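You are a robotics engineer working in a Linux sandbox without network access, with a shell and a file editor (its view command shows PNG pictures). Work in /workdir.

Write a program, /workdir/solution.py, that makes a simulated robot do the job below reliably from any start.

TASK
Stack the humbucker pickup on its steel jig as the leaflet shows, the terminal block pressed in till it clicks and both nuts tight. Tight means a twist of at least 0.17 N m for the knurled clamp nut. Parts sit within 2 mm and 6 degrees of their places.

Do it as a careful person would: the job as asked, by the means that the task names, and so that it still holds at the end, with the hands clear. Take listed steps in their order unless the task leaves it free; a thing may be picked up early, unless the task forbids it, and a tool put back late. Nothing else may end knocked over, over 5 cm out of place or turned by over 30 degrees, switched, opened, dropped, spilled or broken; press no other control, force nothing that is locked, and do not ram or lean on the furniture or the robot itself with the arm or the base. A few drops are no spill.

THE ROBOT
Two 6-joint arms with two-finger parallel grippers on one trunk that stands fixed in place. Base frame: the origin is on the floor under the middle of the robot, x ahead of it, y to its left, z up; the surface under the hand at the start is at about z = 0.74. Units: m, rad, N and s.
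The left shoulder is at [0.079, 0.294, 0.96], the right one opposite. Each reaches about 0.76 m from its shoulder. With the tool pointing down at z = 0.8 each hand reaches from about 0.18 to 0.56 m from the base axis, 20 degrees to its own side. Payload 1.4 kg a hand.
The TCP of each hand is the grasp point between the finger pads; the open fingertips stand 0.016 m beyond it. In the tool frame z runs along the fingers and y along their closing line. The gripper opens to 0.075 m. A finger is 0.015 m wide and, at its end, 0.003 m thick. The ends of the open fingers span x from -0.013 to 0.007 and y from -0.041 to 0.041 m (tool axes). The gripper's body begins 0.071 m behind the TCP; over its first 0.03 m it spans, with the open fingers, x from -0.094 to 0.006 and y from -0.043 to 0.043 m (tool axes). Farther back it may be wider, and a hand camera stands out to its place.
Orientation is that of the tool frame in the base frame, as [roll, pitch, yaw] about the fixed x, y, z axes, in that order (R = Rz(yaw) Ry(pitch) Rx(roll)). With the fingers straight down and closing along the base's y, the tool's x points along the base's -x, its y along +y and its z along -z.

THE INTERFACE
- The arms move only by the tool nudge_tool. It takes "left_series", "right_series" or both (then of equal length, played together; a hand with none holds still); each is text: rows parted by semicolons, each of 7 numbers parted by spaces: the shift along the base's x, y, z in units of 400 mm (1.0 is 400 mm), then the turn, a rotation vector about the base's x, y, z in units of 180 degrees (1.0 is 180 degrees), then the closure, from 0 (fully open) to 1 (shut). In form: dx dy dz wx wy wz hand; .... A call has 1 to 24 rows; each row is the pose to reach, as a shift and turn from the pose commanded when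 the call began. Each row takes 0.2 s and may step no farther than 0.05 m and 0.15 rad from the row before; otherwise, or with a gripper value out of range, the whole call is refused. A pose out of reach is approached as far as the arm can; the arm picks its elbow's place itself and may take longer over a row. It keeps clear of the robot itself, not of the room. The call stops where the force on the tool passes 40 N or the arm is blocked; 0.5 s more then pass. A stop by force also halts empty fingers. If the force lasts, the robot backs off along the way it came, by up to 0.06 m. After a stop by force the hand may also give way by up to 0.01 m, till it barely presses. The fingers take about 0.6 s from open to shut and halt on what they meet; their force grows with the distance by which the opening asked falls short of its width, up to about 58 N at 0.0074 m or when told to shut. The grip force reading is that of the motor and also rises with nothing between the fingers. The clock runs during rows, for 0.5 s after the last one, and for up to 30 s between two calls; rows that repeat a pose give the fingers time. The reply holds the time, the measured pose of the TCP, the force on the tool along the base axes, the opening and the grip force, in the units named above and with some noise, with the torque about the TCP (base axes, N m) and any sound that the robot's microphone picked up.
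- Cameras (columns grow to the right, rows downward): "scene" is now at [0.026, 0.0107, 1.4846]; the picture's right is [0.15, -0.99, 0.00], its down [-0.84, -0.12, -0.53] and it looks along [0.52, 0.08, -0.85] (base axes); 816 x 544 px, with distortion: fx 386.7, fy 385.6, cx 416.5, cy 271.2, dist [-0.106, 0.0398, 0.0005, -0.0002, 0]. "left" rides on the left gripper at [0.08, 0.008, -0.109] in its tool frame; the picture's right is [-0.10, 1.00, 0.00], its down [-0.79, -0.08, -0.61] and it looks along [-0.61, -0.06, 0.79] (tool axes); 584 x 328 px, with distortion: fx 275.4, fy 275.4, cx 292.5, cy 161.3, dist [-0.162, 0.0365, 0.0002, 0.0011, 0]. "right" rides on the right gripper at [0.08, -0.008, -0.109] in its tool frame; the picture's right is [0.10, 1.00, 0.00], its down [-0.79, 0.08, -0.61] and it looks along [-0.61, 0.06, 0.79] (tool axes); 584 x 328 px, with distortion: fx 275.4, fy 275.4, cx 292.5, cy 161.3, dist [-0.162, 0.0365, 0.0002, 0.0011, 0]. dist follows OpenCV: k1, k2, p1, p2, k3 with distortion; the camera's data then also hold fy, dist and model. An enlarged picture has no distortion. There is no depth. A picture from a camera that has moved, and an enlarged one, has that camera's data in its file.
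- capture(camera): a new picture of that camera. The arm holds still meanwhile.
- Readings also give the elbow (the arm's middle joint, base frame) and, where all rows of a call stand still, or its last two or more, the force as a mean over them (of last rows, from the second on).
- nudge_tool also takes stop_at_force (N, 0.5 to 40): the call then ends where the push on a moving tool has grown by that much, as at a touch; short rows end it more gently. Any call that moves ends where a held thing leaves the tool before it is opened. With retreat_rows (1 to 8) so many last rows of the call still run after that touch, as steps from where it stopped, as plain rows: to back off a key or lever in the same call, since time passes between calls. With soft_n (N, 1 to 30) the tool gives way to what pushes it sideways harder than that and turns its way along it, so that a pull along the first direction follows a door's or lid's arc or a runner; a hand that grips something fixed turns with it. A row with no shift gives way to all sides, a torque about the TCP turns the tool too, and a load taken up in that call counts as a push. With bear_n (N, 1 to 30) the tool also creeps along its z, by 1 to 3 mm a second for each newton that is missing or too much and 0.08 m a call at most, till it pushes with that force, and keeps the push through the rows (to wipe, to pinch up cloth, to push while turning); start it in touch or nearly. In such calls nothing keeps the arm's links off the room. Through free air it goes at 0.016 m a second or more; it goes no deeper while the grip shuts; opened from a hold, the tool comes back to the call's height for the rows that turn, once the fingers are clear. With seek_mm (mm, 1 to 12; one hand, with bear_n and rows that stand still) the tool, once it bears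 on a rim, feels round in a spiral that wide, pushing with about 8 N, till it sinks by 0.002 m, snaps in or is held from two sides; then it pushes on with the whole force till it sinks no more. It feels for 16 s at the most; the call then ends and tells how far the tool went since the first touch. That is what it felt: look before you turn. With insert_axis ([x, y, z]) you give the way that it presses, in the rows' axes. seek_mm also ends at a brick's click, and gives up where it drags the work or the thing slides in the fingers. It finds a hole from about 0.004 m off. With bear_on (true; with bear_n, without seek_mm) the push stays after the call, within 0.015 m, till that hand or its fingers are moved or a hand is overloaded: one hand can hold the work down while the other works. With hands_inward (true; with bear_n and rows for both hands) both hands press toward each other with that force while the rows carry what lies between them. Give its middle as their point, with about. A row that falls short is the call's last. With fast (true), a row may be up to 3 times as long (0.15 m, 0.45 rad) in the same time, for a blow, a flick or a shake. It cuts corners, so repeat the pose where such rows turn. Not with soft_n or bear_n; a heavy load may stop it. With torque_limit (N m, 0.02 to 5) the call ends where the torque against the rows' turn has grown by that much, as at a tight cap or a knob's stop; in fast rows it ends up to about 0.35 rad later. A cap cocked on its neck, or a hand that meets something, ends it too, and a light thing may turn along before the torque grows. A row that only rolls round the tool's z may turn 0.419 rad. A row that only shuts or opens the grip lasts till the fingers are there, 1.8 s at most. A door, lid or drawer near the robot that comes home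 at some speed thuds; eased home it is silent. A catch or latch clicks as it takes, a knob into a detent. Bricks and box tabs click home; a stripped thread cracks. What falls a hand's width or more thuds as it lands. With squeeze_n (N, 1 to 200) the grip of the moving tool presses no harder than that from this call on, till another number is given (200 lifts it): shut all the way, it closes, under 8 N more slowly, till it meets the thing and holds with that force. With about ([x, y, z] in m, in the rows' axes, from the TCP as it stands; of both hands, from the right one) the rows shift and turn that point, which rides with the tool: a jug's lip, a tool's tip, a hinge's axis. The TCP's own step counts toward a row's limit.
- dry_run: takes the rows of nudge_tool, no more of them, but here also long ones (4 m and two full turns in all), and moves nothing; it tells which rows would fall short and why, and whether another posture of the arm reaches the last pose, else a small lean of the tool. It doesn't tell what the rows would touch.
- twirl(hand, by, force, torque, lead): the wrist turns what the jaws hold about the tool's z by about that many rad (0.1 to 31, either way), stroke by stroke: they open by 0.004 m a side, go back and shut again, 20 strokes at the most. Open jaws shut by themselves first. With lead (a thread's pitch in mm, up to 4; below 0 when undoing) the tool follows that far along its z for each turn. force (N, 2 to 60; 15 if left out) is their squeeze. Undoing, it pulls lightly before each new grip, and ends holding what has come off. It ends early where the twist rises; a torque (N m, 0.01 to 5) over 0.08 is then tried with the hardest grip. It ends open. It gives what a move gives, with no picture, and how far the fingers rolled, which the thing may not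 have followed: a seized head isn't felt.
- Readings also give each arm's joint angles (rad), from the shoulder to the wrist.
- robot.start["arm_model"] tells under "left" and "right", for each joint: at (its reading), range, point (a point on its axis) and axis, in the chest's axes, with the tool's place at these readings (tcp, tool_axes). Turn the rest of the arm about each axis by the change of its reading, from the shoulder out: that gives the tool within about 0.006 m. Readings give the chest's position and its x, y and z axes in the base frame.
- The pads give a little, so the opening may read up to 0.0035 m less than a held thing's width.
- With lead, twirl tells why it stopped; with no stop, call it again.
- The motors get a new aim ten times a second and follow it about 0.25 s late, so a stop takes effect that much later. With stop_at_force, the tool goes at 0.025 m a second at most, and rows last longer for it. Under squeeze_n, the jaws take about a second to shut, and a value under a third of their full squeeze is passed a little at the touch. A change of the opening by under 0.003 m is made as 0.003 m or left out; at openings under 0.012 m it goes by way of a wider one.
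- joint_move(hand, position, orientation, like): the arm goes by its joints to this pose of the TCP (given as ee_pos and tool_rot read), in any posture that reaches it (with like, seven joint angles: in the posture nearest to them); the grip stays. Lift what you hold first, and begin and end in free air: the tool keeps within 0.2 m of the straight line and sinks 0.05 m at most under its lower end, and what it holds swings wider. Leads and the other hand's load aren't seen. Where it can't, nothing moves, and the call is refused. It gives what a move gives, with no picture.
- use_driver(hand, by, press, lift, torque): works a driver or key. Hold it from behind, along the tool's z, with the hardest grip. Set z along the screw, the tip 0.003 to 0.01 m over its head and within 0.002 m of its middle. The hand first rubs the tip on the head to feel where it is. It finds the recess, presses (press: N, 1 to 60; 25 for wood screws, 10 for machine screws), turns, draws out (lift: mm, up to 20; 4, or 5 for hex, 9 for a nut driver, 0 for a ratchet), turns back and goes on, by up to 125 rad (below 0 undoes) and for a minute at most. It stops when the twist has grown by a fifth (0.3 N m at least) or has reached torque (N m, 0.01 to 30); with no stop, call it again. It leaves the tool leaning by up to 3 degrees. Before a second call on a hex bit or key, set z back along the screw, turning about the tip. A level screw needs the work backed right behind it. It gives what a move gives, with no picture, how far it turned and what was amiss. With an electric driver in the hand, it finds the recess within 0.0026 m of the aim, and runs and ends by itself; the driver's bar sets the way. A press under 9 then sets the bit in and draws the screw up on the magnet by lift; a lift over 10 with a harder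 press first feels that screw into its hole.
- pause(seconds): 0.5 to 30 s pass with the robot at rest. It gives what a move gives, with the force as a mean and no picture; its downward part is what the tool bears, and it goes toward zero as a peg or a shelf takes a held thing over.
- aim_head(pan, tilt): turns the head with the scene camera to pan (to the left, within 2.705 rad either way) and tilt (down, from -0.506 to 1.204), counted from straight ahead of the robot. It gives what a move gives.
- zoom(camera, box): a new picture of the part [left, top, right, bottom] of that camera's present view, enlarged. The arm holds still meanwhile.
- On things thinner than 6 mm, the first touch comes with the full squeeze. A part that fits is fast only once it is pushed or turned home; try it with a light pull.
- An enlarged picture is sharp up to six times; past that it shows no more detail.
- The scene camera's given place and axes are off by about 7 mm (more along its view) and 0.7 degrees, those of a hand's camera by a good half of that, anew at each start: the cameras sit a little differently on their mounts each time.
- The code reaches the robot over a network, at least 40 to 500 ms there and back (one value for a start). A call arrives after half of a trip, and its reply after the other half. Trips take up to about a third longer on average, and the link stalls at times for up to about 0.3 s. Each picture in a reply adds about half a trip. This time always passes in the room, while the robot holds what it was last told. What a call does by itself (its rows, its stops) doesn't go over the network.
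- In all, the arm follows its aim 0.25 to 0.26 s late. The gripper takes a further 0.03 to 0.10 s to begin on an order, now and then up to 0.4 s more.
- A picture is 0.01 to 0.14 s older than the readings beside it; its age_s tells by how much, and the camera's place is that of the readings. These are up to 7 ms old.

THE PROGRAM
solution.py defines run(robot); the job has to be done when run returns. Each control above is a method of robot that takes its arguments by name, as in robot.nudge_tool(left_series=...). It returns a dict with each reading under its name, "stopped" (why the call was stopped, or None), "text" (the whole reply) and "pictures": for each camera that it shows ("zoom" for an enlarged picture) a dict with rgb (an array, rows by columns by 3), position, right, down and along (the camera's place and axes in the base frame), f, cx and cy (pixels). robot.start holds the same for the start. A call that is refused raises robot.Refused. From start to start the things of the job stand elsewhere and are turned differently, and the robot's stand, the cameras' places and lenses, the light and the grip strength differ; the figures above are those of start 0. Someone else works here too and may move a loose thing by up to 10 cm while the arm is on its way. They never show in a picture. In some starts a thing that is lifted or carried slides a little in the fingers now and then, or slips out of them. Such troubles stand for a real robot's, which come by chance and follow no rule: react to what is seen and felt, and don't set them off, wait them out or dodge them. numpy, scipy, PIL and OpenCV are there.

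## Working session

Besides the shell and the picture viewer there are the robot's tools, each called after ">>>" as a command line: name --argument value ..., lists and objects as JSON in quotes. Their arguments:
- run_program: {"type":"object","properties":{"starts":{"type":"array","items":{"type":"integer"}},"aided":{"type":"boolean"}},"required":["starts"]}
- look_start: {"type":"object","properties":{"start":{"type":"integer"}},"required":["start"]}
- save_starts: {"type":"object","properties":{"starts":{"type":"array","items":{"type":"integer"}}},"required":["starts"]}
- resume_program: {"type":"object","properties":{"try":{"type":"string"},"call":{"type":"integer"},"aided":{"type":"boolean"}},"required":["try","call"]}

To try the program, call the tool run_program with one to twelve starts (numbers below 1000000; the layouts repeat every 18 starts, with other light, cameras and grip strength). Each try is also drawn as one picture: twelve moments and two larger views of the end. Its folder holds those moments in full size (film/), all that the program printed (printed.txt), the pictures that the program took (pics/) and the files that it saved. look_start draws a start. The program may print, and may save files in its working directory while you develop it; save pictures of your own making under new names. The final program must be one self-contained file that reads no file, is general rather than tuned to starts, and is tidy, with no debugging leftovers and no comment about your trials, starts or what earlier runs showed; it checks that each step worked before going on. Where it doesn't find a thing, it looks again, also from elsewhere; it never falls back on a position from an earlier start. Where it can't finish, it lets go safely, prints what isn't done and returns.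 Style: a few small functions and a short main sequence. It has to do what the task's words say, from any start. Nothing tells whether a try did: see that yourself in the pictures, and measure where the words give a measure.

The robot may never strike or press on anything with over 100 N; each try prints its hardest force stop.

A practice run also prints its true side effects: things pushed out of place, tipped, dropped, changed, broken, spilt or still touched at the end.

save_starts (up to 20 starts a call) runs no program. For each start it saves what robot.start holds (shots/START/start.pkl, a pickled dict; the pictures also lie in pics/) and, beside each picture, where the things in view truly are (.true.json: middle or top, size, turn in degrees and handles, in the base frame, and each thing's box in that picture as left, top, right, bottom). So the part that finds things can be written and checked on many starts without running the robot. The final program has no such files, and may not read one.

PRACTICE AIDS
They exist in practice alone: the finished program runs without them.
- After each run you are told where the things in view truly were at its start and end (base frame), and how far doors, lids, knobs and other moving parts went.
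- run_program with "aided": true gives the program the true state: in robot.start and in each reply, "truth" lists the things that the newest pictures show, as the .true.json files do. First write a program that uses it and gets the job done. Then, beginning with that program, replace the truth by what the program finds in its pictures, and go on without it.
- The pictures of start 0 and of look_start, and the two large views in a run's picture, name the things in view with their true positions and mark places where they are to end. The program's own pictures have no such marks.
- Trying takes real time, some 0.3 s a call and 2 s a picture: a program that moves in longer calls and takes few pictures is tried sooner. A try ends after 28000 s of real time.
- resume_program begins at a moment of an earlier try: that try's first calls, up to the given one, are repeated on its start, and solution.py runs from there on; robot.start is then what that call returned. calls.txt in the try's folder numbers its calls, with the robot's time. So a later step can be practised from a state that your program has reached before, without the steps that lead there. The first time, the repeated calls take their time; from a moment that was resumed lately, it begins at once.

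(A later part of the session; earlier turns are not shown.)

```bash
cd /workdir/dev; cat p5_plan.py p6_find.py
```

```text
# ---------------------------------------------------------------- choosing grips

PAD = 10 * Z                        # the point between the pads that goes to a part's grip point
ROOMS = np.array([1, 3, 6, 10, 16])  # by how much the height maps are widened
TRUNK = 205                         # a hand's camera stays farther ahead than this
RELAY = 5                           # the cost of putting a part by and taking it anew
HALF_TURN = [np.eye(4), pose(turn=np.pi * Z)]
ROUND = [pose(turn=a * DEG * Z) for a in range(0, 360, 10)]


def both_ways_up(turns, height):
    return turns + [T @ about(height / 2 * Z, np.pi * X) for T in turns]


def grips(width, axis, points, step=5):
    """Tool poses all round a closing axis, in the part's frame, each with its width and its cost."""
    across = np.cross(axis, [1, 1, 1]) * [abs(axis[1]), abs(axis[2]), abs(axis[0])]
    across = unit(across)
    return [(pose(point, a * DEG * axis) @ frame((0, 0, 0), np.cross(way * axis, across), way * axis, across) @ pose(-PAD),
             width, cost) for *point, cost in points for way in TWO for a in np.arange(0, 360, step)]


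class Handling:
    """For a kind: its grips, the turns that leave it the same, the ways it may be put by, how much higher it may be taken,
    how far it may drop into its place, how high over that place it meets its guide, and how far it sinks as that takes it."""

    def __init__(self, grips, equal, rests, rise, drop, rim, sink=2.3):
        self.grips, self.widths, self.costs = (np.array(column) for column in zip(*grips))
        self.equal, self.rests, self.rise, self.drop = np.array(equal), turned(rests, 45), rise, drop
        self.rim, self.sink = rim, sink


def turned(ways, step):
    return [pose(turn=yaw * DEG * Z) @ pose(turn=np.array(lie) * DEG) for lie, span in ways for yaw in range(0, span, step)]


ALONG = (-30, -15, 0, 15, 30)
HANDLING = {
    "plate": Handling(grips(58, Y, [(x, 0, 3.5, 0) for x in (-33, 33)]), HALF_TURN[:1], [(FLAT, 360)], 4.6, 8, 36),
    "block": Handling(grips(18, X, [(0, 0, 9, 0)]) + grips(10, Y, [(0, 0, 10, 0.5)]), HALF_TURN, [(SIDE, 360)], 7.5, 1, 4.8, 1.2),
    "coil": Handling(grips(24, Y, [(x, 0, 16, abs(x) / 15) for x in ALONG]) + grips(16, Z, [(0, 6, 8, 0)]),
                     both_ways_up(HALF_TURN, 16), [(FLAT, 180)], 2, 10.7, 13),
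    "pole": Handling(grips(9.4, Y, [(0, 0, 17, 0)]), both_ways_up(ROUND, 23), [(FLAT, 1), (SIDE, 180)], 7.5, 10, 16),
    "cover": Handling(grips(58, Y, [(x, 0, 12, abs(x) / 15) for x in ALONG]), HALF_TURN, [(FLAT, 180)], 4, 5, 33),
    "sleeve": Handling(grips(14, Y, [(0, 0, 14, 0)]), both_ways_up(ROUND, 20), [(FLAT, 1), (SIDE, 180)], 5.5, 10, 30),
    "nut": Handling(grips(24.8, Y, [(0, 0, 9, 0)], 2.5), ROUND, [(FLAT, 1)], 3, 0, 5),
}


def hand_points():
    """Points on the outside of the hand: place, side, whether the finger's opening moves it, and the room it needs."""
    rows = []
    for z in (16.5, 12, 7, *range(0, -53, -7), -53):
        far, thick = -9.5 - 1.24 * (16 - z), np.interp(z, [-66, -10, 16], [28, 7.2, 2.8])
        across = [(0, 0), (0, 1), (thick, 1)] + [(thick / 2, 1)] * (z < -20)
        rows += [(x, side * y, z, side, opens, z < 0) for side in TWO for x in (far, 6) for y, opens in across]
    rows += [(x, y, z, 0, 0, 2) for x, z in ((-94, -58), (-94, -75), (6, -71)) for y in np.linspace(-45, 45, 7)]
    rows += [(x, y, -71, 0, 0, 2) for x in (-70, -45, -20) for y in (-45, 45)]
    rows += [(x, y, z, 0, 0, 2) for x, z in ((72, -99), (92, -108), (104, -126), (20, -166)) for y in (-22, -7, 7, 22)]
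    rows += [(-100, y, z, 0, 0, 3) for y in (-45, -15, 15, 45) for z in (-100, -166)]
    return np.array(rows, float)


class Ground:
    """Height maps of the table with these bodies on it, in steps of 1 mm."""
    corner, hand = np.array([100, -600]), hand_points()

    def __init__(self, bodies):
        heights = np.full((1400, 800), TABLE, np.float32)
        for body in bodies:
            for corners, planes in zip(body.shape.solids, body.shape.planes):
                corners, planes = (apply(body.T, corners)[:, :2] - self.corner).round().astype(np.int32), planes @ inv(body.T)
                low = (corners := corners.clip(0, [799, 1399]).astype(np.int32)).min(0)
                patch = cv2.fillConvexPoly(np.zeros(np.ptp(corners, axis=0)[::-1] + 1, np.uint8), cv2.convexHull(corners - low), 1)
                x, y = (np.argwhere(patch)[:, ::-1] + low).T
                roofs = planes[planes[:, 2] > 0.5]
                tops = -(np.column_stack([x, y]) + self.corner) @ (roofs[:, :2] / roofs[:, 2:3]).T - roofs[:, 3] / roofs[:, 2]
                heights[y, x] = np.maximum(heights[y, x], tops.min(1))
            for corners, _ in body.shape.rims if body.kind == "tray" else ():
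                cv2.fillConvexPoly(heights, (apply(body.T, corners)[:, :2] - self.corner).round().astype(np.int32), MAT)
        self.maps = np.stack([cv2.dilate(heights, cv2.getStructuringElement(cv2.MORPH_ELLIPSE, (2 * r + 1,) * 2)) for r in ROOMS])

    def height(self, points, room=0):
        x, y = np.moveaxis((points[..., :2] - self.corner + 0.5).astype(int), -1, 0)
        return self.maps[room, y.clip(0, 1399), x.clip(0, 799)]

    def rise(self, T, width, gap, more=0):
        """How far the hand at these poses has to rise to be clear, its fingers a gap away from the part."""
        side, opens, room = self.hand[:, 3], self.hand[:, 4], self.hand[:, 5].astype(int)
        out = side * (np.asarray(width)[..., None] / 2 + opens * gap)
        points = self.hand[:, :3] @ T[..., :3, :3].swapaxes(-1, -2) + T[..., None, :3, 3] + out[..., None] * T[..., None, :3, 1]
        return (self.height(points, room + more) + ROOMS[room] - points[..., 2]).max(-1)


for name, way in HANDLING.items():      # a grip costs more the more of the part reaches out of the camera's view
    way.costs = way.costs + [(apply(inv(grip), SHAPES[name].corners) @ [1, 0, 0.16] - 58).max().clip(0) / 8 for grip in way.grips]


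def tool_costs(arm, ground, T, width, may_rise):
    """How awkward it is for an arm to come down to each of these tool poses; infinite where it can't."""
    cost = np.full(T.shape[:-2], np.inf)
    ok = (T[..., 2, 2] < -0.4) & (T[..., 0, :] @ arm.mount[:, 3] > TRUNK)
    margin = np.minimum(arm.margin(T[ok]), arm.margin(pose(30 * Z) @ T[ok]))
    ok[ok], margin = margin > 0.004, margin[margin > 0.004]
    T, width = T[ok], np.broadcast_to(width, ok.shape)[ok]
    rise = ground.rise(T, width, 3).clip(0)
    cramped = (ground.rise(T, width, 6, 1) - rise).clip(0, 12)
    tilt = np.hypot(np.arctan2(-T[:, 2, 0], -T[:, 2, 2]) - 5 * DEG, 2 * np.arcsin(T[:, 2, 1]))
    failed = sum((T[:, :3, :3] * failure[:3, :3]).sum((1, 2)) > 1 + 2 * np.cos(12 * DEG) for failure in arm.failures)
    cost[ok] = np.where(rise <= may_rise, (tilt / 0.45) ** 2 + 0.15 / margin + 0.2 * rise + 0.2 * cramped + 2 * failed, np.inf)
    return cost


def grip_costs(arms, ground, kind, T, may_rise, skew=0):
    """For each arm and grip, the cost of holding a part at pose T, and the tool's pose. A skewed grip turns the part as it shuts."""
    handling = HANDLING[kind]
    tools = (T @ handling.equal)[:, None] @ handling.grips
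    pads = (tools @ pose(PAD))[..., :3, 3]
    tools = pose(turn=skew * Z) @ tools
    tools[..., :3, 3] += pads - apply(pose(turn=skew * Z), pads)
    widths = skewed(handling.widths, skew)
    costs = np.array([tool_costs(arm, ground, tools, widths, may_rise) for arm in arms]) + np.where(widths < OPEN - 5, 0, np.inf)
    return costs.min(1) + handling.costs / 2, tools[costs.argmin(1), np.arange(len(widths))]


def grazing(tools):
    """The cost of tool poses from which the hand's camera looks nearly level, and so tells distances badly."""
    return 20 * (0.77 + tools[..., 2, 2]).clip(0)


def skewed(width, skew):
    return width / np.cos(skew) + 20 * np.tan(abs(skew))


def rests(board, ground, kind, turns, most=4):
    """Clear poses on the table in front of the board, a few for each turn."""
    spots = [apply(board.T, (along, -out, TABLE - MAT)) for along in range(-330, 331, 55) for out in (175, 215)]
    spots.sort(key=lambda spot: abs(spot[1] - board.T[1, 3] / 2))
    poses = []
    for body in (Body(kind, turn) for turn in turns):
        points = apply(body.T, body.shape.points[::4]) - body.middle
        clear = [spot for spot in spots if ground.height(spot + points, -1).max() < TABLE + 1]
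        poses += [pose(spot - [*body.middle[:2], body.corners[:, 2].min()]) @ body.T for spot in clear[:2 * most:2] + clear[3:2 * most:4]]
    return poses


def on_its_side(part):
    return part.kind == "coil" and abs(part.T[2, 2]) < 0.6


def plan(arms, world, part, goal):
    """The cheapest way of a part to its goal: cost, part, and the first move's arm, tool pose, grip, skew and rest (None: the goal)."""
    ground, handling = Ground(without(world, part)), HANDLING[part.kind]
    give, tools = grip_costs(arms, ground, part.kind, goal, handling.drop)
    give += 3 * grazing(tools)
    take, tools = grip_costs(arms, ground, part.kind, part.T, handling.rise)
    moves = [(take + grazing(tools) + give + [[0.7 * arm.parked] for arm in arms], tools, 0, None)]
    if moves[0][0].min() > 2 * RELAY:
        poses = rests(world[0], ground, part.kind, turned([(TIPPED, 360)], 45) if on_its_side(part) else handling.rests)
        holds = np.array([grip_costs(arms, ground, part.kind, T, 1 if T[2, 2] > 0.9 else handling.rise)[0] for T in poses]).reshape(len(poses), *give.shape)
        onward = np.zeros(len(poses)) if on_its_side(part) else (holds + give).min((1, 2), initial=np.inf)
        onward = np.minimum(onward, [((hold + holds).min((1, 2)) + onward).min() + RELAY for hold in holds])
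        for skew in np.array([0, -20, 20, -35, 35, -50, 50]) * DEG:
            costs, tools = grip_costs(arms, ground, part.kind, part.T, handling.rise, skew)
            costs += grazing(tools) + RELAY + 14 * abs(skew)
            moves += [(costs + hold + later, tools, skew, T) for hold, later, T in zip(holds, onward, poses)]
    costs, tools, skew, rest = min(moves, key=lambda move: move[0].min())
    arm, grip = np.unravel_index(costs.argmin(), costs.shape)
    return costs.min(), part, arms[arm], tools[arm, grip], grip, skew, rest


# ---------------------------------------------------------------- finding the things

FIXED = {"tray": (212.8, -76.9, 0), "holder": (-120.1, 75.6, 0), "riser": (-220, -84, 0)}     # on the board, in its axes
MAT_COLOUR = np.array([0.415, 0.61, 0.535])
GRAIN, WAYS = 0.45, 8                # mm a pixel of the view from above, and how many directions of edges are told apart

# For each kind: its colours, and how it may lie, each way with the range of turns that look different.
LOOKS = {
    "jig": (["grey", "glare"], [(FLAT, 180)]),
    "plate": (["red"], [(FLAT, 360)]),
    "cover": (["teal"], [(FLAT, 180)]),
    "coil": (["grey", "copper", "glare"], [(FLAT, 180), (SIDE, 180), ((20, 0, 0), 360), ((42, 0, 0), 360), ((0, 10, 0), 360)]),
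    "block": (["yellow"], [(SIDE, 360), (END, 360), (FLAT, 180), ((180, 0, 0), 180)]),
    "nut": (["dark"], [(FLAT, 1)]),
    "sleeve": (["grey"], [(FLAT, 1), (SIDE, 180)]),
    "pole": (["grey", "brass", "glare"], [(FLAT, 1), (SIDE, 180), ((25, 0, 0), 360)]),
}


def colours_of(view):
    r, g, b = np.moveaxis(cv2.blur(view.rgb, (3, 3)) / np.float32(view.white), -1, 0) + 0.03
    grey = (r > 0.8 * g) & (r < 1.17 * g) & (b > 0.78 * g) & (b < 1.35 * g)
    return {"grey": grey, "dark": grey & (g < 0.55), "glare": (r > 1.05) & (g > 0.9), "red": (r > 1.55 * g) & (b > 0.7 * g),
            "teal": (g > 1.9 * r) & (b > 0.95 * g), "yellow": (b < 0.55 * g) & (r < 1.35 * g) & (r > 0.95 * g),
            "copper": (r > 1.3 * g) & (b < 0.7 * g), "brass": (b < 0.55 * g) & (r > 0.8 * g)}


def green(rgb):
    r, g, b = np.moveaxis(cv2.GaussianBlur(rgb, (0, 0), 1.5).astype(np.float32), -1, 0)
    return (g > 1.2 * r) & (g < 1.9 * r) & (g > 1.07 * b) & (g < 1.7 * b) & (g > 30)


def white_of(rgb):
    """How white would show, going by the mat."""
    return np.median(rgb[green(rgb)], axis=0) / MAT_COLOUR


def tint(view, body, others, colours=None):
    """The share of a body, as far as it is in sight, that shows in its colours."""
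    points = body.shape.points[::2]
    points = apply(body.T, points + 2 * unit(body.shape.middle - points))
    pixels = view.project(points[in_sight(view, points, others)])
    columns, rows = pixels[view.shows(pixels)].astype(int).T
    masks = colours_of(view)
    return np.any([masks[colour][rows, columns] for colour in colours or LOOKS[body.kind][0]], axis=0).sum() / max(len(rows), 1)


def square(width):
    return np.ones((width, width), np.uint8)


def largest(mask, opening):
    """The hull of the largest patch of a mask, without what is thinner than the opening."""
    solid = np.zeros(mask.shape, np.uint8)
    cv2.drawContours(solid, cv2.findContours(mask.astype(np.uint8), cv2.RETR_EXTERNAL, cv2.CHAIN_APPROX_SIMPLE)[0], -1, 1, -1)
    patches = cv2.findContours(cv2.morphologyEx(solid, cv2.MORPH_OPEN, square(opening)), cv2.RETR_EXTERNAL, cv2.CHAIN_APPROX_SIMPLE)[0]
    return cv2.convexHull(max(patches, key=cv2.contourArea))[:, 0] if patches else []


def way_of(normals):
    return (np.arctan2(normals[:, 1], normals[:, 0]) * WAYS / np.pi).round().astype(int) % WAYS


def leans(body):
    return abs(body.T[2, :3]).max() < np.cos(1.5 * DEG)


class Overview(View):
    """Pictures of a camera, joined into one that looks straight down, with the edges that nothing explains yet."""

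    def __init__(self, camera, T, middle):
        eye, shape = T[:3, 3], (np.array([540, 900]) / GRAIN).astype(int)
        self.T, self.f = frame(eye, -Y, -X, -Z), (eye[2] - MAT) / GRAIN
        self.centre = shape[::-1] / 2 + (middle - eye)[1::-1] / GRAIN
        total, weights = np.zeros((*shape, 3), np.float32), np.full((*shape, 1), 1e-6, np.float32)
        for view in [camera.zoom(T, around(middle + [x, y, 0], 165)) for x in (-130, 130) for y in (-295, 0, 295)]:
            warp = self.projection @ inv(view.projection)
            inside = np.minimum(*np.meshgrid(*(np.minimum(np.arange(n), np.arange(n)[::-1]) for n in view.size)))
            rgb, weight = (cv2.warpPerspective(image.astype(np.float32), warp, tuple(shape[::-1])) for image in (view.rgb, inside))
            both = (weight > 2) & (weights[..., 0] > 2)
            gain = np.median((total / weights)[both] / (rgb[both] + 1e-3), axis=0) if both.any() else 1
            total += gain * rgb * weight[..., None]
            weights += weight[..., None]
        rgb = np.where(weights > 0.5, total / weights, total.sum((0, 1)) / weights.sum())
        super().__init__({"rgb": (215 * rgb / white_of(rgb)).clip(0, 255).astype(np.uint8), "f": self.f,
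                          "cx": self.centre[0], "cy": self.centre[1]}, self.T)
        gx, gy = self.gx[::2, ::2], self.gy[::2, ::2]
        across = [norm(gx * np.cos(a) + gy * np.sin(a)) for a in (np.arange(WAYS, dtype=np.float32) * np.pi / WAYS)]
        self.edges = np.array([self.belief((across[i] - 0.8 * across[i - WAYS // 2]).clip(0)) for i in range(WAYS)])
        self.bare = cv2.erode((weights[..., 0] > 0.5).astype(np.uint8), square(9))
        self.free = np.repeat(self.bare[None, ::2, ::2], WAYS, 0)
        self.colours = colours_of(self)

    def cover(self, body, solids=slice(None), ring=False):
        """The pixels that some of a body's solids cover, or those in a ring round them, as an index."""
        pixels = (self.project(body.corners)[:, None] + [[-5], [5]]).reshape(-1, 2).clip(0, self.size - 1).astype(int)
        low, label = pixels.min(0), np.zeros(np.ptp(pixels, axis=0)[::-1] + 1, np.uint8)
        parts = [apply(body.T, corners) for corners in body.shape.solids]
        for i in np.argsort([-norm(part.mean(0) - self.eye) for part in parts]):
            hull = cv2.convexHull((self.project(parts[i]) - low).round().astype(np.int32))
            cv2.fillConvexPoly(label, hull, int(i in range(len(parts))[solids]))
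        rows, columns = np.nonzero(cv2.dilate(label, square(7)) - label if ring else label)
        return rows + low[1], columns + low[0]

    def explain(self, body, others, bearing=()):
        """Takes a body's edges off the maps, and all of it but for the kinds that may be bearing something."""
        _, pixels, normals = outline(self, [body], others, 5000)
        taken = np.zeros_like(self.bare)
        if body.kind not in ("board", "tray", "riser", *bearing):
            taken[self.cover(body, slice(body.kind == "jig", None))] = 1
        for corners, _ in body.shape.rims:
            cv2.fillConvexPoly(taken, self.project(apply(body.T, corners)).astype(np.int32), 1)
        self.bare &= 1 - cv2.dilate(taken, square(3))
        for way, free in enumerate(self.free):
            line = np.zeros_like(free)
            line[tuple((pixels[(way_of(normals) - way + 1) % WAYS < 3] / 2).round().astype(int).T[::-1])] = 1
            free &= (1 - cv2.dilate(line, square(3))) & self.bare[::2, ::2]

    def guesses(self, kind, most):
        """Rough poses at which the free edges and the colours look most like a thing of this kind."""
        shape, (colours, ways) = SHAPES[kind], LOOKS[kind]
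        slack = int(np.clip(shape.radius / 18, 1, 4))
        edges = np.array([cv2.dilate(e, square(2 * slack + 1)) for e in self.edges * self.free])
        width = int(min(np.ptp(shape.corners, axis=0)[:2]) / GRAIN / 2)
        seeds = cv2.blur(np.float32(np.any([self.colours[c][::2, ::2] for c in colours], 0) * self.bare[::2, ::2]), (width, width)) > 0.45
        seeds &= cv2.blur(edges.mean(0), (int(shape.radius / GRAIN),) * 2) > 0.05
        step = slack + (slack > 1)
        seeds = np.argwhere(seeds[::step, ::step]) * step
        tiles, found = (seeds // 80) @ [100, 1], []
        for here in (seeds[tiles == tile] for tile in np.unique(tiles)):
            origin = 2 * here.mean(0)[::-1]
            for lie, yaw in ((lie, yaw) for lie, span in ways for yaw in np.arange(0, span * DEG, min(0.27, 2 * slack / shape.radius))):
                turn = pose(turn=yaw * Z) @ pose(turn=np.array(lie) * DEG)
                _, pixels, normals = outline(self, [self.placed(kind, turn, origin)], most=60)
                at = (here[:, None] + ((pixels - origin)[:, ::-1] / 2).round().astype(int)).clip(0, np.array(edges.shape[1:]) - 1)
                score = edges[way_of(normals), at[..., 0], at[..., 1]].sum(1) / max(len(pixels), 20)
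                while score.max() > 0.35:
                    found.append((score.max(), lie, turn, here[score.argmax()]))
                    score *= norm(here - found[-1][-1]) > 0.6 * shape.radius
        chosen = []
        for _, lie, turn, at in sorted(found, key=lambda guess: -guess[0]):
            same = [norm(at - there) < 0.6 * shape.radius for other, _, there in chosen if other == lie]
            if len(same) < most and sum(same) < (1 if len(ways) < 4 else 2):
                chosen.append((lie, turn, at))
        return [self.placed(kind, turn, 2 * at[::-1]) for _, turn, at in chosen]

    def placed(self, kind, turn, pixel):
        """A body on the level of the mat, turned so, with the middle of its top at this pixel."""
        body = Body(kind, turn)
        return body.at(pose(self.on_level(pixel, MAT + np.ptp(body.corners[:, 2])) - body.top) @ turn)

    def score(self, body, others):
        """How well the picture bears a body out, from 0 to 1."""
        _, pixels, normals = outline(self, [body], others)
        shown = body
        if body.kind == "pole":     # its sides mirror what it stands on
            shown = Body("top", np.eye(4), Shape([body.corners[body.corners[:, 2] > body.top[2] - 4]], step=99))
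        cover = self.cover(shown)
        if len(pixels) < 30 or not len(cover[0]):
            return 0
        columns, rows = (pixels / 2).round().astype(int).T
        edges = np.minimum(support(self, pixels, normals, 0.022), 0.7 + self.free[way_of(normals), rows, columns]).mean()
        inside, outside = (np.any([self.colours[colour][at] for colour in LOOKS[body.kind][0]], axis=0).mean()
                           for at in (cover, self.cover(body, ring=True)))
        return edges * min(1, inside / 0.75) * max(0.6, 1 - outside) * min(1, 0.3 + self.bare[cover].mean()) - 0.06 * leans(body)

    def colour(self, body):
        if body.kind == "pole":
            return "brass" if self.colours["brass"][self.cover(body)].mean() > 0.2 else "steel"
        if body.kind == "coil":
            red, _, blue = np.median(self.rgb[self.cover(body, slice(2))], axis=0)
            body.val = (red - blue) / 100   #D
            return "cream" if red - blue > 12 and red > 70 or red > 170 else "black"
        return ""


def settle(body, eye, ground):
    """Slides a body along its line of sight till it rests on the ground."""
    ray = (eye - body.middle) / (eye - body.middle)[2]
    low = body.T[2, 3] if body.kind == "jig" else body.corners[:, 2].min()
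    level = MAT if body.kind == "jig" or not leans(body) and ground.height(body.middle + (MAT - low) * ray) > MAT - 0.5 else TABLE
    lifts = level - low + np.arange(0, 0.1 if body.kind == "jig" else 40, 0.25)
    points = apply(body.T, body.shape.points[::3])
    tried = points + unit(body.middle - points) * [2.5, 2.5, 0] + lifts[:, None, None] * ray
    sunk = (ground.height(tried) - tried[..., 2]).max(1)
    first = np.argmax(sunk < 0.7)
    return body.at(pose((lifts[first] + (first > 0) * sunk[first].clip(0)) * ray) @ body.T)


def refine(view, body, others, ground, shift=3.0):
    """The body as it meets the view while resting on the ground: level and, where the ground is uneven, leaning."""
    body, fits = settle(body, view.eye, ground), []
    uneven = np.ptp(ground.height(np.vstack([body.corners, body.middle]), 1)) > 3
    for lean in [1e-3] * (not leans(body)) + [0.2] * int(uneven):
        for search in (0, body.shape.radius / 5, 0)[:2 + (lean > 0.1)]:
            motion, _ = fit([view], [body], others, pose(body.middle), [shift, shift, 0.05, lean, lean, 0.15], search * (lean > 0.1), (7, 4, 3))
            body = settle(body.at(motion @ body.T), view.eye, ground)
        fits.append(body)
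    return fits


def near(bodies, body, reach=40):
    return [other for other in without(bodies, body)
            if other.shape.distance(apply(inv(other.T), body.middle)) < body.shape.radius + reach]


def without(world, *bodies):
    return [body for body in world if body not in bodies]


def find_board(view):
    """The board with what is built on it; the view's pose is set right by it."""
    patch = largest(green(view.rgb), 5)
    if not len(patch):
        return []
    corners = view.on_level(cv2.boxPoints(cv2.minAreaRect(patch)), MAT)
    along = unit(max(corners[1] - corners[0], corners[2] - corners[1], key=norm))
    along *= -np.sign(along[1])
    T = frame(corners.mean(0), along, np.cross(Z, along), Z)
    bodies = [Body("board", T)] + [Body(kind, T @ pose(at)) for kind, at in FIXED.items()]
    mat = cv2.fillConvexPoly(np.zeros_like(view.rgb), patch, (255, 255, 255))
    mask = View({"rgb": mat, "f": view.f, "cx": view.centre[0], "cy": view.centre[1]}, view.T)
    given, spread = view.T, [8, 8, 8, 0.015, 0.015, 0.015]
    view.T = inv(fit([mask], [Body("mat", T)], [], T, spread, 0, (20, 10, 5, 3))[0]) @ view.T
    motion, share = fit([view], bodies[:3], [], T, spread, 0, (4, 3, 3))
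    found = inv(motion) @ view.T
    back = offset(found, given)
    back = pose(back[:3] * [1, 1, 0]) @ about(found[:3, 3], back[5] * Z)
    view.T = back @ found
    return [body.at(back @ body.T) for body in bodies if share > 0.3]


def find_leaflet(view, board):
    """A wall where the leaflet stands, behind the board."""
    mask = (view.colours["grey"] & ~view.colours["dark"]).astype(np.uint8)
    mask[view.cover(board)] = mask[int(view.project(board.middle)[1]):] = 0
    mask = cv2.morphologyEx(mask, cv2.MORPH_CLOSE, square(7))
    mask[:12] = cv2.morphologyEx(mask[:12].max(0, keepdims=True), cv2.MORPH_CLOSE, np.ones((1, 300), np.uint8))
    patch = largest(mask, 95)
    if not len(patch):
        return []
    foot = view.on_level(patch, TABLE)
    return [Body("leaflet", np.eye(4), Shape([np.vstack([foot, foot + [25, 0, 120]])], step=20))]


def find(view, world, kind, count, empty=()):
    """The things of a kind that the view shows best, as many as are asked for at most, and none at the empty spots."""
    ground, found = Ground(world), []
    bodies = [body for guess in view.guesses(kind, 2 + 2 * count) for body in refine(view, guess, near(world, guess), ground)
              if all(norm(body.middle - spot) > 10 for spot in empty)]
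    scores = [1.0] * len(bodies)
    while bodies and len(found) < count:
        scores = [view.score(body, near(world, body)) if not found or near([found[-1]], body, 5) or body is found[-1] else score
                  for body, score in zip(bodies, scores)]
        best = bodies[np.argmax(scores)]
        best.score = max(scores); best.second = sorted([s for s, b in zip(scores, bodies) if norm(b.middle - best.middle) > 6] + [0])[-1]   #D
        if max(scores) < 0.22:
            break
        best.colour = view.colour(best)
        view.explain(best, near(world, best))
        world, found = world + [best], found + [best]
    return found
```

```bash
cd /workdir/dev; cat p7_hand.py p8_nut.py
```

```text
# ---------------------------------------------------------------- taking, putting down and fitting parts

SEATED = 2.6                        # a part that is seen higher over its place than this is stuck


def is_long(part):
    return bool(part.shape.radius > 30)


def upward(T):
    """The way up that stays between the fingers, for each mm of height."""
    way = Z - T[2, 1] * T[:3, 1]
    return way / way[2]


def wide_look(arm, point, scene, reach=75):
    """A picture round a point that shows enough of the scene to tell where the hand is."""
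    distances = sorted(body.shape.distance(apply(inv(body.T), point)) for body in scene if body.kind != "board")
    view = arm.look(around(point, max(reach, distances[2] + 45)), scene)
    if view.share < 0.45:
        shot(view, scene + arm.own(), "lost")   #D
        raise Trouble("the hand's camera doesn't show what it should")
    return view


def refit(view, bodies, others, shift=2.0, search=3):
    """Moves bodies as one over their support till they meet the picture; tells how well they do."""
    first = bodies[0]
    lift, lean = (0.5, 0.02) if abs(first.T[2, :3]).max() < 0.9999 else (0.05, 2e-4)
    motion, share = fit([view], bodies, others, pose(first.middle), [shift, shift, lift, lean, lean, shift / first.shape.radius], search)
    for body in bodies:
        body.T = motion @ body.T
    return share


def seek(view, bodies, others, reach):
    """Like refit, for bodies that may have been pushed as far as the reach; they stay as they are if they aren't found."""
    best = 0, bodies
    for search, turn in [(4, 0)] + [(reach, turn * reach / 2 / max(bodies[0].shape.radius, 25)) for turn in (0, -1, 1, -2, 2)]:
        moved = [body.at(about(bodies[0].middle, turn * Z) @ body.T) for body in bodies]
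        if (share := refit(view, moved, others, 3, search)) > best[0] + 0.03:
            best = share, moved
        if best[0] > 0.75:
            break
    for body, there in zip(bodies, best[1]) if best[0] > 0.5 else ():
        body.T = there.T
    return best[0]


def outlook(arm, point, distance, aside=0):
    """A pose so far from a point that shows it to the hand's camera, as steeply as the arm's reach allows."""
    yaw = np.arctan2(*(point - arm.base)[1::-1]) + aside
    poses = [pose(point, yaw * Z) @ pose(turn=(180 - tilt) * DEG * Y) @ pose(-distance * Z) for tilt in range(0, 56, 5)]
    return arm.above(poses[np.argmax(arm.margin(np.array(poses)).clip(None, 0.15))])


def sight(view, point):
    """A frame at a point, its z along the line of sight."""
    along = unit(point - view.eye)
    right = unit(np.cross(view.T[:3, 1], along))
    return frame(point, right, np.cross(along, right), along)


def align(arm, view, bodies, others, point, depth=0.01):
    """Sets right, across the line of sight to a point, where the hand is; tells how well the bodies meet the picture."""
    spread = [1.5, 1.5, depth] + [depth / 100] * 3
    near_by, farther = (fit([view], bodies, others, sight(view, point), spread, search) for search in (1.5, 4.5))
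    motion, share = farther if farther[1] > near_by[1] + 0.05 else near_by
    arm.correct(view, motion)
    return share


def widest_gap(ground, T, width):
    rise = ground.rise(T, width, 3).clip(0)
    return max(gap for gap in (3, 5, 7) if ground.rise(T, width, gap) <= rise + 0.5)


def touch_down(arm, ground, T, width, gap):
    """Lets the fingertips down on the ground, which tells their height better than a picture does."""
    arm.play(arm.shaken(arm.pressing(T, 3), 6))
    sunk, ray = ground.rise(arm.tool, width, gap) - 1.5, unit(apply(arm.tool, PAD) - (arm.tool @ arm.mount)[:3, 3])
    say(f" touched {sunk:.1f}")   #D
    if abs(sunk) < 5.5:
        arm.error = arm.error + np.r_[ray * ray[2] * sunk / (ray[2] ** 2 + 0.1), 0, 0, 0]
    arm.play([arm.aim_for(arm.tool)])


def pick(arm, world, part, T, grip, skew):
    """Takes a part with the tool at about pose T, after a good look at it."""
    handling, others = HANDLING[part.kind], without(world, part)
    ground, width, on_part = Ground(others), skewed(handling.widths[grip], skew), inv(part.T) @ T
    up, rise, gap = upward(T), ground.rise(T, width, 3) - 1, widest_gap(ground, T, width)
    hover = max(part.top[2] + 18 - apply(T, PAD)[2], rise + 15)
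    arm.asked = min(OPEN, width + 2 * gap)
    arm.travel(pose(hover * up) @ T)
    view = wide_look(arm, part.middle, others, part.shape.radius + 45)
    room = np.clip(min(body.shape.distance(apply(inv(body.T), part.middle)) for body in others) - 10, 0, 14)
    seek(view, [part], others + arm.own(), 6 + room)
    for attempt in range(6):
        was = part.T   #D
        share = refit(view, [part], others + arm.own(), 1, 0)
        goal = pose(max(rise, 0) * up) @ part.T @ on_part
        miss = offset(goal, arm.tool)
        shot(view, world + arm.own(), "pick"); say(f" pick {getattr(view, 'share', 0):.2f} {share:.2f} tint {tint(view, part, others + arm.own()):.2f} {part.kind == 'pole' and round(tint(view, part, others + arm.own(), ['brass']), 2) or ''} part {f6(offset(was, part.T))} err {f6(arm.error)} miss {f6(miss)}")   #D
        if share < 0.35 or tint(view, part, others + arm.own()) < 0.06:
            raise Missing("it is not where it was")
        if attempt and abs(miss[:3] @ goal[:3, 1]) < gap - 1 and norm(miss[:3] - miss[:3] @ goal[:3, 1] * goal[:3, 1]) < 1.5 + attempt / 2:
            break
        high = miss[2] > 4
        arm.go(goal, glide(arm.aim, arm.aim_for(pose(hover * up) @ goal), 15) if high else [], 8)
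        if high and rise > -2:
            touch_down(arm, ground, goal, width, gap)
        view = arm.view(around(part.middle, part.shape.radius + 25))
        align(arm, view, [part], others + arm.own(), part.middle)
    else:
        raise Trouble("the fingers don't get round it")
    pad, across = apply(inv(arm.tool) @ part.T @ on_part, PAD), pose(turn=-skew * Z)[:3, :3] @ goal[:3, 1] @ arm.tool[:3, :3]
    squared = pose(-pad[1] * Y) @ about(pad, Rotation.align_vectors([Y], [across])[0].as_rotvec())
    held, arm.width = part.at(squared @ inv(arm.tool) @ part.T), handling.widths[grip]
    arm.grip(0, squeeze_n=200)
    say(f" closed {arm.opening:.1f} of {arm.width} force {arm.reply[arm.side + '_grasp_force']} moved {f6(offset(goal, arm.tool))}")   #D
    check_grip(arm)
    arm.held = held
    arm.play(glide(arm.aim, pose(hover * up) @ arm.aim, 10))
    check_grip(arm)


def check_grip(arm):
    if not -4.5 < arm.opening - arm.width < 2:
        raise Trouble("it is not in the grip as it should be")


def check_hold(arm, view, others):
    """Measures how the part sits between the fingers, where it may have slid down or swung."""
    check_grip(arm)
    *hand, held = arm.own()
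    pad, across = apply(arm.tool, PAD), arm.tool[:3, 1]
    up = unit(upward(arm.tool))
    pivot, best = frame(pad, np.cross(across, up), across, up), (0, np.eye(4))
    swings = (0, -5, 5, -10, 10, -16, 16, -24, 24) if is_long(held) else (0, -12, 12, -25, 25)
    for swing, down, spread in [(0, 0, 1)] + [(swing * DEG, down, 3) for down in (0, 5) for swing in swings]:
        motion = pose(-down * up) @ about(pad, swing * across)
        for search in (1 + spread, 0):
            step, share = fit([view], [held.at(motion @ held.T)], hand + others, pivot,
                              np.r_[0.3, 0.3, 1, 0.005, 0.03, 0.005] * [1, 1, spread, 1, spread, 1] * (1 + is_long(held)), search)
            motion = step @ motion
        if share > best[0] + 0.05:
            best = share, motion
        if best[0] > (0.75 if is_long(held) else 0.6):
            break
    say(f"  hold {best[0]:.2f} {f6(offset(pivot, best[1] @ pivot))} tries {swing / DEG, down, spread}")   #D
    if best[0] < 0.25:
        shot(view, others + arm.own(), "badhold")   #D
        raise Trouble("it doesn't sit in the grip as it should")
    arm.held.T = inv(arm.tool) @ best[1] @ held.T


def close_look(arm, point, others, touching=False):
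    """Sets right, across the line of sight, where the hand is and how it holds the part."""
    check_grip(arm)
    depth = 0.3 if is_long(arm.held) else 0.01
    view = arm.view(around(point, arm.held.shape.radius + 16))
    if (share := align(arm, view, others, arm.own(), point, depth)) < 0.3:
        view = wide_look(arm, point, others, 100)
    *hand, held = arm.own()
    step, held_share = fit([view], [held], hand + others, sight(view, held.middle), [0.7, 0.7, depth, 0.005, 0.005, 0.02], 1.5)
    say(f"  close {share:.2f} hold {held_share:.2f} {f6(offset(held.T, step @ held.T))} err {f6(arm.error)}")   #D
    if held_share > (0.65 if is_long(held) else 0.45):
        arm.held.T = inv(arm.tool) @ step @ held.T
    elif not touching:
        check_hold(arm, view, others)
    shot(view, others + arm.own(), "close")   #D
    return view


def turn_to_suit(arm, ground, goal):
    """Takes the held part as the one among its equal turns that is handiest to bring to the goal."""
    handling = HANDLING[arm.held.kind]
    costs = tool_costs(arm, ground, goal @ handling.equal @ inv(arm.held.T), arm.width, handling.drop + 6)
    if np.isinf(costs.min()):
        raise Trouble("it can't be put there in this grip")
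    arm.held.T = arm.held.T @ inv(handling.equal[costs.argmin()])


def let_go(arm, ground):
    """Opens the fingers as far as there is room and draws them off."""
    width = max(arm.width, arm.opening)
    arm.grip(width + 2 * widest_gap(ground, arm.tool, width))
    arm.held = None
    arm.play(glide(arm.aim, arm.aim_for(pose(28 * upward(arm.tool)) @ arm.tool), 8))


def put_by(arm, others, rest, checked=True):
    """Puts the held part down at a rest; returns the pose that it got."""
    ground = Ground(others)
    turn_to_suit(arm, ground, rest)
    arm.travel(pose(20 * Z) @ rest @ inv(arm.held.T))
    if checked:
        view = wide_look(arm, rest[:3, 3], others)
        check_hold(arm, view, others)
        shot(view, others + arm.own(), "rest")   #D
    T = rest @ inv(arm.held.T)
    T = pose((ground.rise(T, arm.width, 3) - 2).clip(0) * Z) @ T
    arm.go(pose(2 * Z) @ T, mm=8)
    arm.play(arm.shaken(arm.pressing(T, 1.5), 6, 0.008))
    miss = offset(rest, arm.tool @ arm.held.T)
    say(f" rest err {f6(arm.error)} miss {f6(miss)}")   #D
    let_go(arm, ground)
    return pose(miss[:3] * [1, 1, 0]) @ rest


def stirred(arm, T, force, size):
    """Aims that come to press down at pose T, spiral out to this size and come back; wide ones also peck."""
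    middle, twist = apply(T @ arm.held.T, arm.held.shape.middle), 0.004 * is_long(arm.held)
    pressed = arm.pressing(T, force), arm.pressing(T, force if size <= 3 else 0)
    late = offset(pressed[0], arm.aim)
    return [pose(r * np.array([np.cos(1.05 * i + size), np.sin(1.05 * i + size), 0])) @ about(middle, r * twist * np.sin(1.7 * i) * Z)
            @ shifted(pressed[i % 3 == 1 and i < 15], late * max(0, 1 - (i + 1) / 7))
            for i, r in enumerate(np.r_[np.linspace(size / 3, size, 16), size / 2, 0])]


def approach(arm, others, stack, guide, at):
    """Brings the held part over its place, and has a good look at both."""
    goal = guide.T @ pose(at)
    turn_to_suit(arm, Ground(others), goal)
    arm.travel(goal @ pose((HANDLING[arm.held.kind].rim + 16) * Z) @ inv(arm.held.T))
    view = wide_look(arm, goal[:3, 3], others, 100)
    was = guide.T   #D
    share = seek(view, stack, without(others, *stack) + arm.own(), 12)
    shot(view, others + arm.own(), "wide"); say(f" wide {view.share:.2f} {share:.2f} stack {f6(offset(was, guide.T))} err {f6(arm.error)} miss {f6(offset(goal, arm.tool @ arm.held.T))}")   #D
    if share < 0.5:
        raise Trouble("the jig is not where it was")
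    check_hold(arm, view, others)


def enter(arm, others, rim, attempt):
    """Sets the held part on the rim of what guides it and stirs it there; tells how high over the rim it ends."""
    def miss():
        return offset(rim, arm.tool @ arm.held.T)

    for _ in range(4):
        arm.go(rim @ pose(5 * Z) @ inv(arm.held.T), mm=8)
        close_look(arm, rim[:3, 3], others)
        say(f" hover miss {f6(miss())}")   #D
        if norm(miss()[:2]) < 1.5 + attempt / 2 and norm(miss()[3:]) < 1.2 * DEG:
            break
    if norm(miss()[:2]) > 6 or norm(miss()[3:]) > 6 * DEG:
        raise Trouble("the hand doesn't get over the place")
    T = rim @ inv(arm.held.T)
    down = [arm.aim_for(pose(z * Z) @ T) for z in (3.5, 2, 0.5)] + [arm.pressing(T, 1)]
    arm.play(down)
    for size in (3, 4, 5.5):
        arm.play(stirred(arm, T, 3.2, size))
        if miss()[2] > -5 or norm(miss()[:2]) > 4:
            close_look(arm, rim[:3, 3], others, True)
        say(f" stir {size} miss {f6(miss())}")   #D
        if norm(miss()[:2]) > 6:
            return 0
        if miss()[2] < -HANDLING[arm.held.kind].sink:
            break
        T = pose(-miss()[:3] * [1, 1, 0]) @ T
    return miss()[2]


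def engage(arm, others, goal, seat):
    """Brings the held part onto its posts, pins or hole and has it seated. Where it rests on the rim tells how to aim better."""
    handling, ground = HANDLING[arm.held.kind], Ground(others)
    rim = goal @ pose(handling.rim * Z)
    for attempt in range(6):
        height = enter(arm, others, rim, attempt)
        if height < -handling.sink and seat(arm, ground, goal):
            return
        ray = unit((arm.tool @ arm.mount - rim)[:3, 3])
        rim = pose(ray * (ray[2] * height * (abs(height) < 5) / (ray[2] ** 2 + 0.25) + (-1) ** attempt * attempt * (1 - ray[2] ** 2))) @ rim
    raise Trouble("it doesn't go in")


def lower(arm, ground, goal):
    """Slides the held part down its guide, as far as the fingers can follow, stirring it; tells whether it got there."""
    def height():
        return (arm.tool @ arm.held.T - goal)[2, 3]

    T = pose((arm.tool @ arm.held.T - goal)[:3, 3] * [1, 1, 0]) @ goal @ inv(arm.held.T)
    low, size = (ground.rise(T, arm.width, 3) - 1).clip(0), 2
    while height() > low + 1.5 and size < 7:
        before = height()
        depth = min(before - low + 5, 12)
        arm.play(stirred(arm, pose((before - depth + 5) * goal[:3, 2]) @ T, 2.2, size))
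        size = size + 1.5 if height() > before - 1.5 else 2
        say(f" lower to {low:.1f} miss {f6(offset(goal, arm.tool @ arm.held.T))}")   #D
    arm.play(arm.shaken(arm.pressing(pose(height() * goal[:3, 2]) @ T, 0.7), 6))
    return height() < low + 4.5


def press_home(arm, ground, goal):
    """Pushes the held block down, harder and harder; tells whether it clicks."""
    def clicked():
        return "snap" in arm.heard or "click" in arm.heard

    start, force = arm.tool, 3
    while not clicked() and force < 31 and norm(offset(start, arm.tool)[:3]) < 6 + 0.6 * force:
        force += 4
        arm.play([arm.pressing(arm.tool, force - short) for short in (3, 2, 1, 0, 0)])
        say(f" press {force} miss {f6(offset(goal, arm.tool @ arm.held.T))} F {arm.reply[arm.side + '_contact_force']}")   #D
    arm.play(glide(arm.aim, arm.pressing(start, 1), 12))
    return clicked()


def find_in_place(arm, part, others, stack):
    """How far a part stands above its place, which is its pose; None if it isn't seen there."""
    view = wide_look(arm, part.middle, others + [part], 100)
    refit(view, stack + [part], without(others, *stack) + arm.own(), 1, 1)
    view = arm.view(around(part.middle, part.shape.radius + 25))
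    align(arm, view, others, arm.own() + [part], part.middle)
    fits = [(*fit([view], [part.at(part.T @ pose(z * Z))], others + arm.own(), pose(part.middle), [0.1, 0.1, 1.5, 0.01, 0.01, 0.005], 0), z)
            for z in np.arange(0, HANDLING[part.kind].rim + 2, 2.0)]
    motion, share, z = max(fits, key=lambda found: found[1] - 0.004 * found[2])
    seen = part.at(motion @ part.T @ pose(z * Z))
    shot(view, others + [seen] + arm.own(), "placed"); say(f" placed {share:.2f} tint {tint(view, seen, others + arm.own()):.2f} off {f6(offset(part.T, seen.T))}", 1)   #D
    if share < 0.5 or tint(view, seen, others + arm.own()) < 0.12:
        return None
    height = (seen.T - part.T)[2, 3]
    if height < SEATED and is_long(part):
        refit(view, [part], others + arm.own(), 0.3, 0)
    return height


def height_of(arm, part, others, stack):
    """How far a part stands above its place, looked for from where the hand is and then from elsewhere."""
    steep = unit((arm.tool @ arm.mount)[:3, 3] - part.top)[2] > 0.45
    for aside in (None if steep else 0, 0.5, -0.5):
        if aside is not None:
            arm.asked = OPEN
            arm.travel(outlook(arm, part.top, 50, aside))
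        if (height := find_in_place(arm, part, others, stack)) is not None:
            return height
    raise Trouble("it is not to be seen in its place")


# ---------------------------------------------------------------- screwing the nuts on

THREAD = 5                          # how far a nut has to be screwed down from where it drops to on its post


def sweep(arm, ground, T, nut):
    """The tool poses that the arm can turn through from pose T round the axis of a nut's pose: backward, and forward."""
    ways = [np.array([about(nut[:3, 3], sense * a * nut[:3, 2]) @ T for a in np.arange(0, 5.5, 0.125)]) for sense in (1, -1)]
    return [list(way[:np.argmin((arm.margin(way) > 0.06) & (ground.rise(way, 25, 7) < 3))]) for way in ways]


def stroke(arm, ground, nut):
    """The tool poses of a long forward stroke on a nut, with the wrist as nearly over it as may be."""
    yaw, strokes = np.arctan2(*(nut[:3, 3] - arm.base)[1::-1]), []
    for tilt in range(15, 51, 5):
        T = pose(apply(nut, 10 * Z), yaw * Z) @ pose(turn=(180 - tilt) * DEG * Y) @ pose(-PAD)
        back, forth = sweep(arm, ground, T, nut)
        strokes.append((min(len(back), 13) + min(len(forth), 13) - tilt / 5, back[12:0:-1] + forth[:13]))
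    return max(strokes, key=lambda found: found[0])[1]


def nut_height(arm, nut, goal, others):
    """Looks at a nut between the open fingers; its pose is set right."""
    view = arm.view(around(nut.middle, 40))
    s = align(arm, view, others + [nut], arm.own(), nut.middle)
    motion, share = fit([view], [nut], others + arm.own(), nut.T, [0.15, 0.15, 1, 0.005, 0.005, 0.005], 1)
    off = offset(goal, motion @ nut.T)
    nut.T = goal @ pose(off[2] * Z)
    shot(view, others + [nut] + arm.own(), "nut"); say(f"  nut {s:.2f} {share:.2f} h {off[2]:.2f} {f6(off)} err {f6(arm.error)}")   #D
    return off[2]


def tighten(arm, nut, goal, others):
    ground = Ground(others)
    way = stroke(arm, ground, nut.T)
    arm.asked = 39
    arm.travel(pose(25 * Z) @ way[0])
    wide_look(arm, nut.middle, others, 100)
    hard = False
    for n in range(30):
        way = stroke(arm, ground, nut.T)
        for _ in range(3):
            arm.go(way[0], mm=8)
            height = nut_height(arm, nut, goal, others)
            if norm(offset(way[0], arm.tool)[:3]) < 3:
                break
        arm.grip(0, squeeze_n=200 if hard else 12)
        r0, M0, w = arm.read, arm.reply[arm.side + '_moment'], arm.opening
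        if hard:
            limit, log = 0.55 if sum(b.kind == "nut" and abs(b.T[2, 3] - goal[2, 3]) < 8 for b in others) == 0 else 1.3, []
            for a, b in zip(way, way[1:]):
                for share in (1 / 3, 2 / 3, 1):
                    arm.play([arm.pressing(shifted(a, offset(a, b) * share), 0.5)] * 4)
                    log.append(arm.reply[arm.side + '_moment'][2])
                    say(f" twist read {turn_of(arm.read @ inv(r0))[2] / DEG:.1f} M {arm.reply[arm.side + '_moment']} F {arm.reply[arm.side + '_contact_force']} w {arm.opening:.1f} {arm.heard}")   #D
                    if np.mean(log[-2:]) > limit or "crack" in arm.heard:
                        break
                else:
                    continue
                break
            say(" twist " + " ".join(f"{100 * m:.0f}" for m in log), 1)   #D
            arm.play([arm.aim_for(arm.tool)] * 4)
            say(f" relax {turn_of(arm.read @ inv(r0))[2] / DEG:.1f} M {arm.reply[arm.side + '_moment']}")   #D
            arm.grip(39)
            nut_height(arm, nut, goal, others)
            break
        done = arm.play([arm.pressing(T, 1.5) for T in way[1:]], torque_limit=0.15)
        say(f" stroke {n} of {len(way)} h {height:.2f} w {w:.1f} {arm.opening:.1f} turned {turn_of(arm.read @ inv(r0))[2] / DEG:.0f} pad {f1(apply(arm.tool, PAD) - nut.T[:3, 3])} M {M0} {arm.reply[arm.side + '_moment']} F {arm.reply[arm.side + '_contact_force']}", not done)   #D
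        hard = not done and height < 1.2 or n > 17
        arm.grip(39)
        at = np.argmin([norm(offset(T, arm.tool)[3:]) for T in way])
        arm.play([arm.aim_for(T) for T in way[at::-1]])
    arm.play(glide(arm.aim, pose(28 * Z) @ arm.aim, 8))
```

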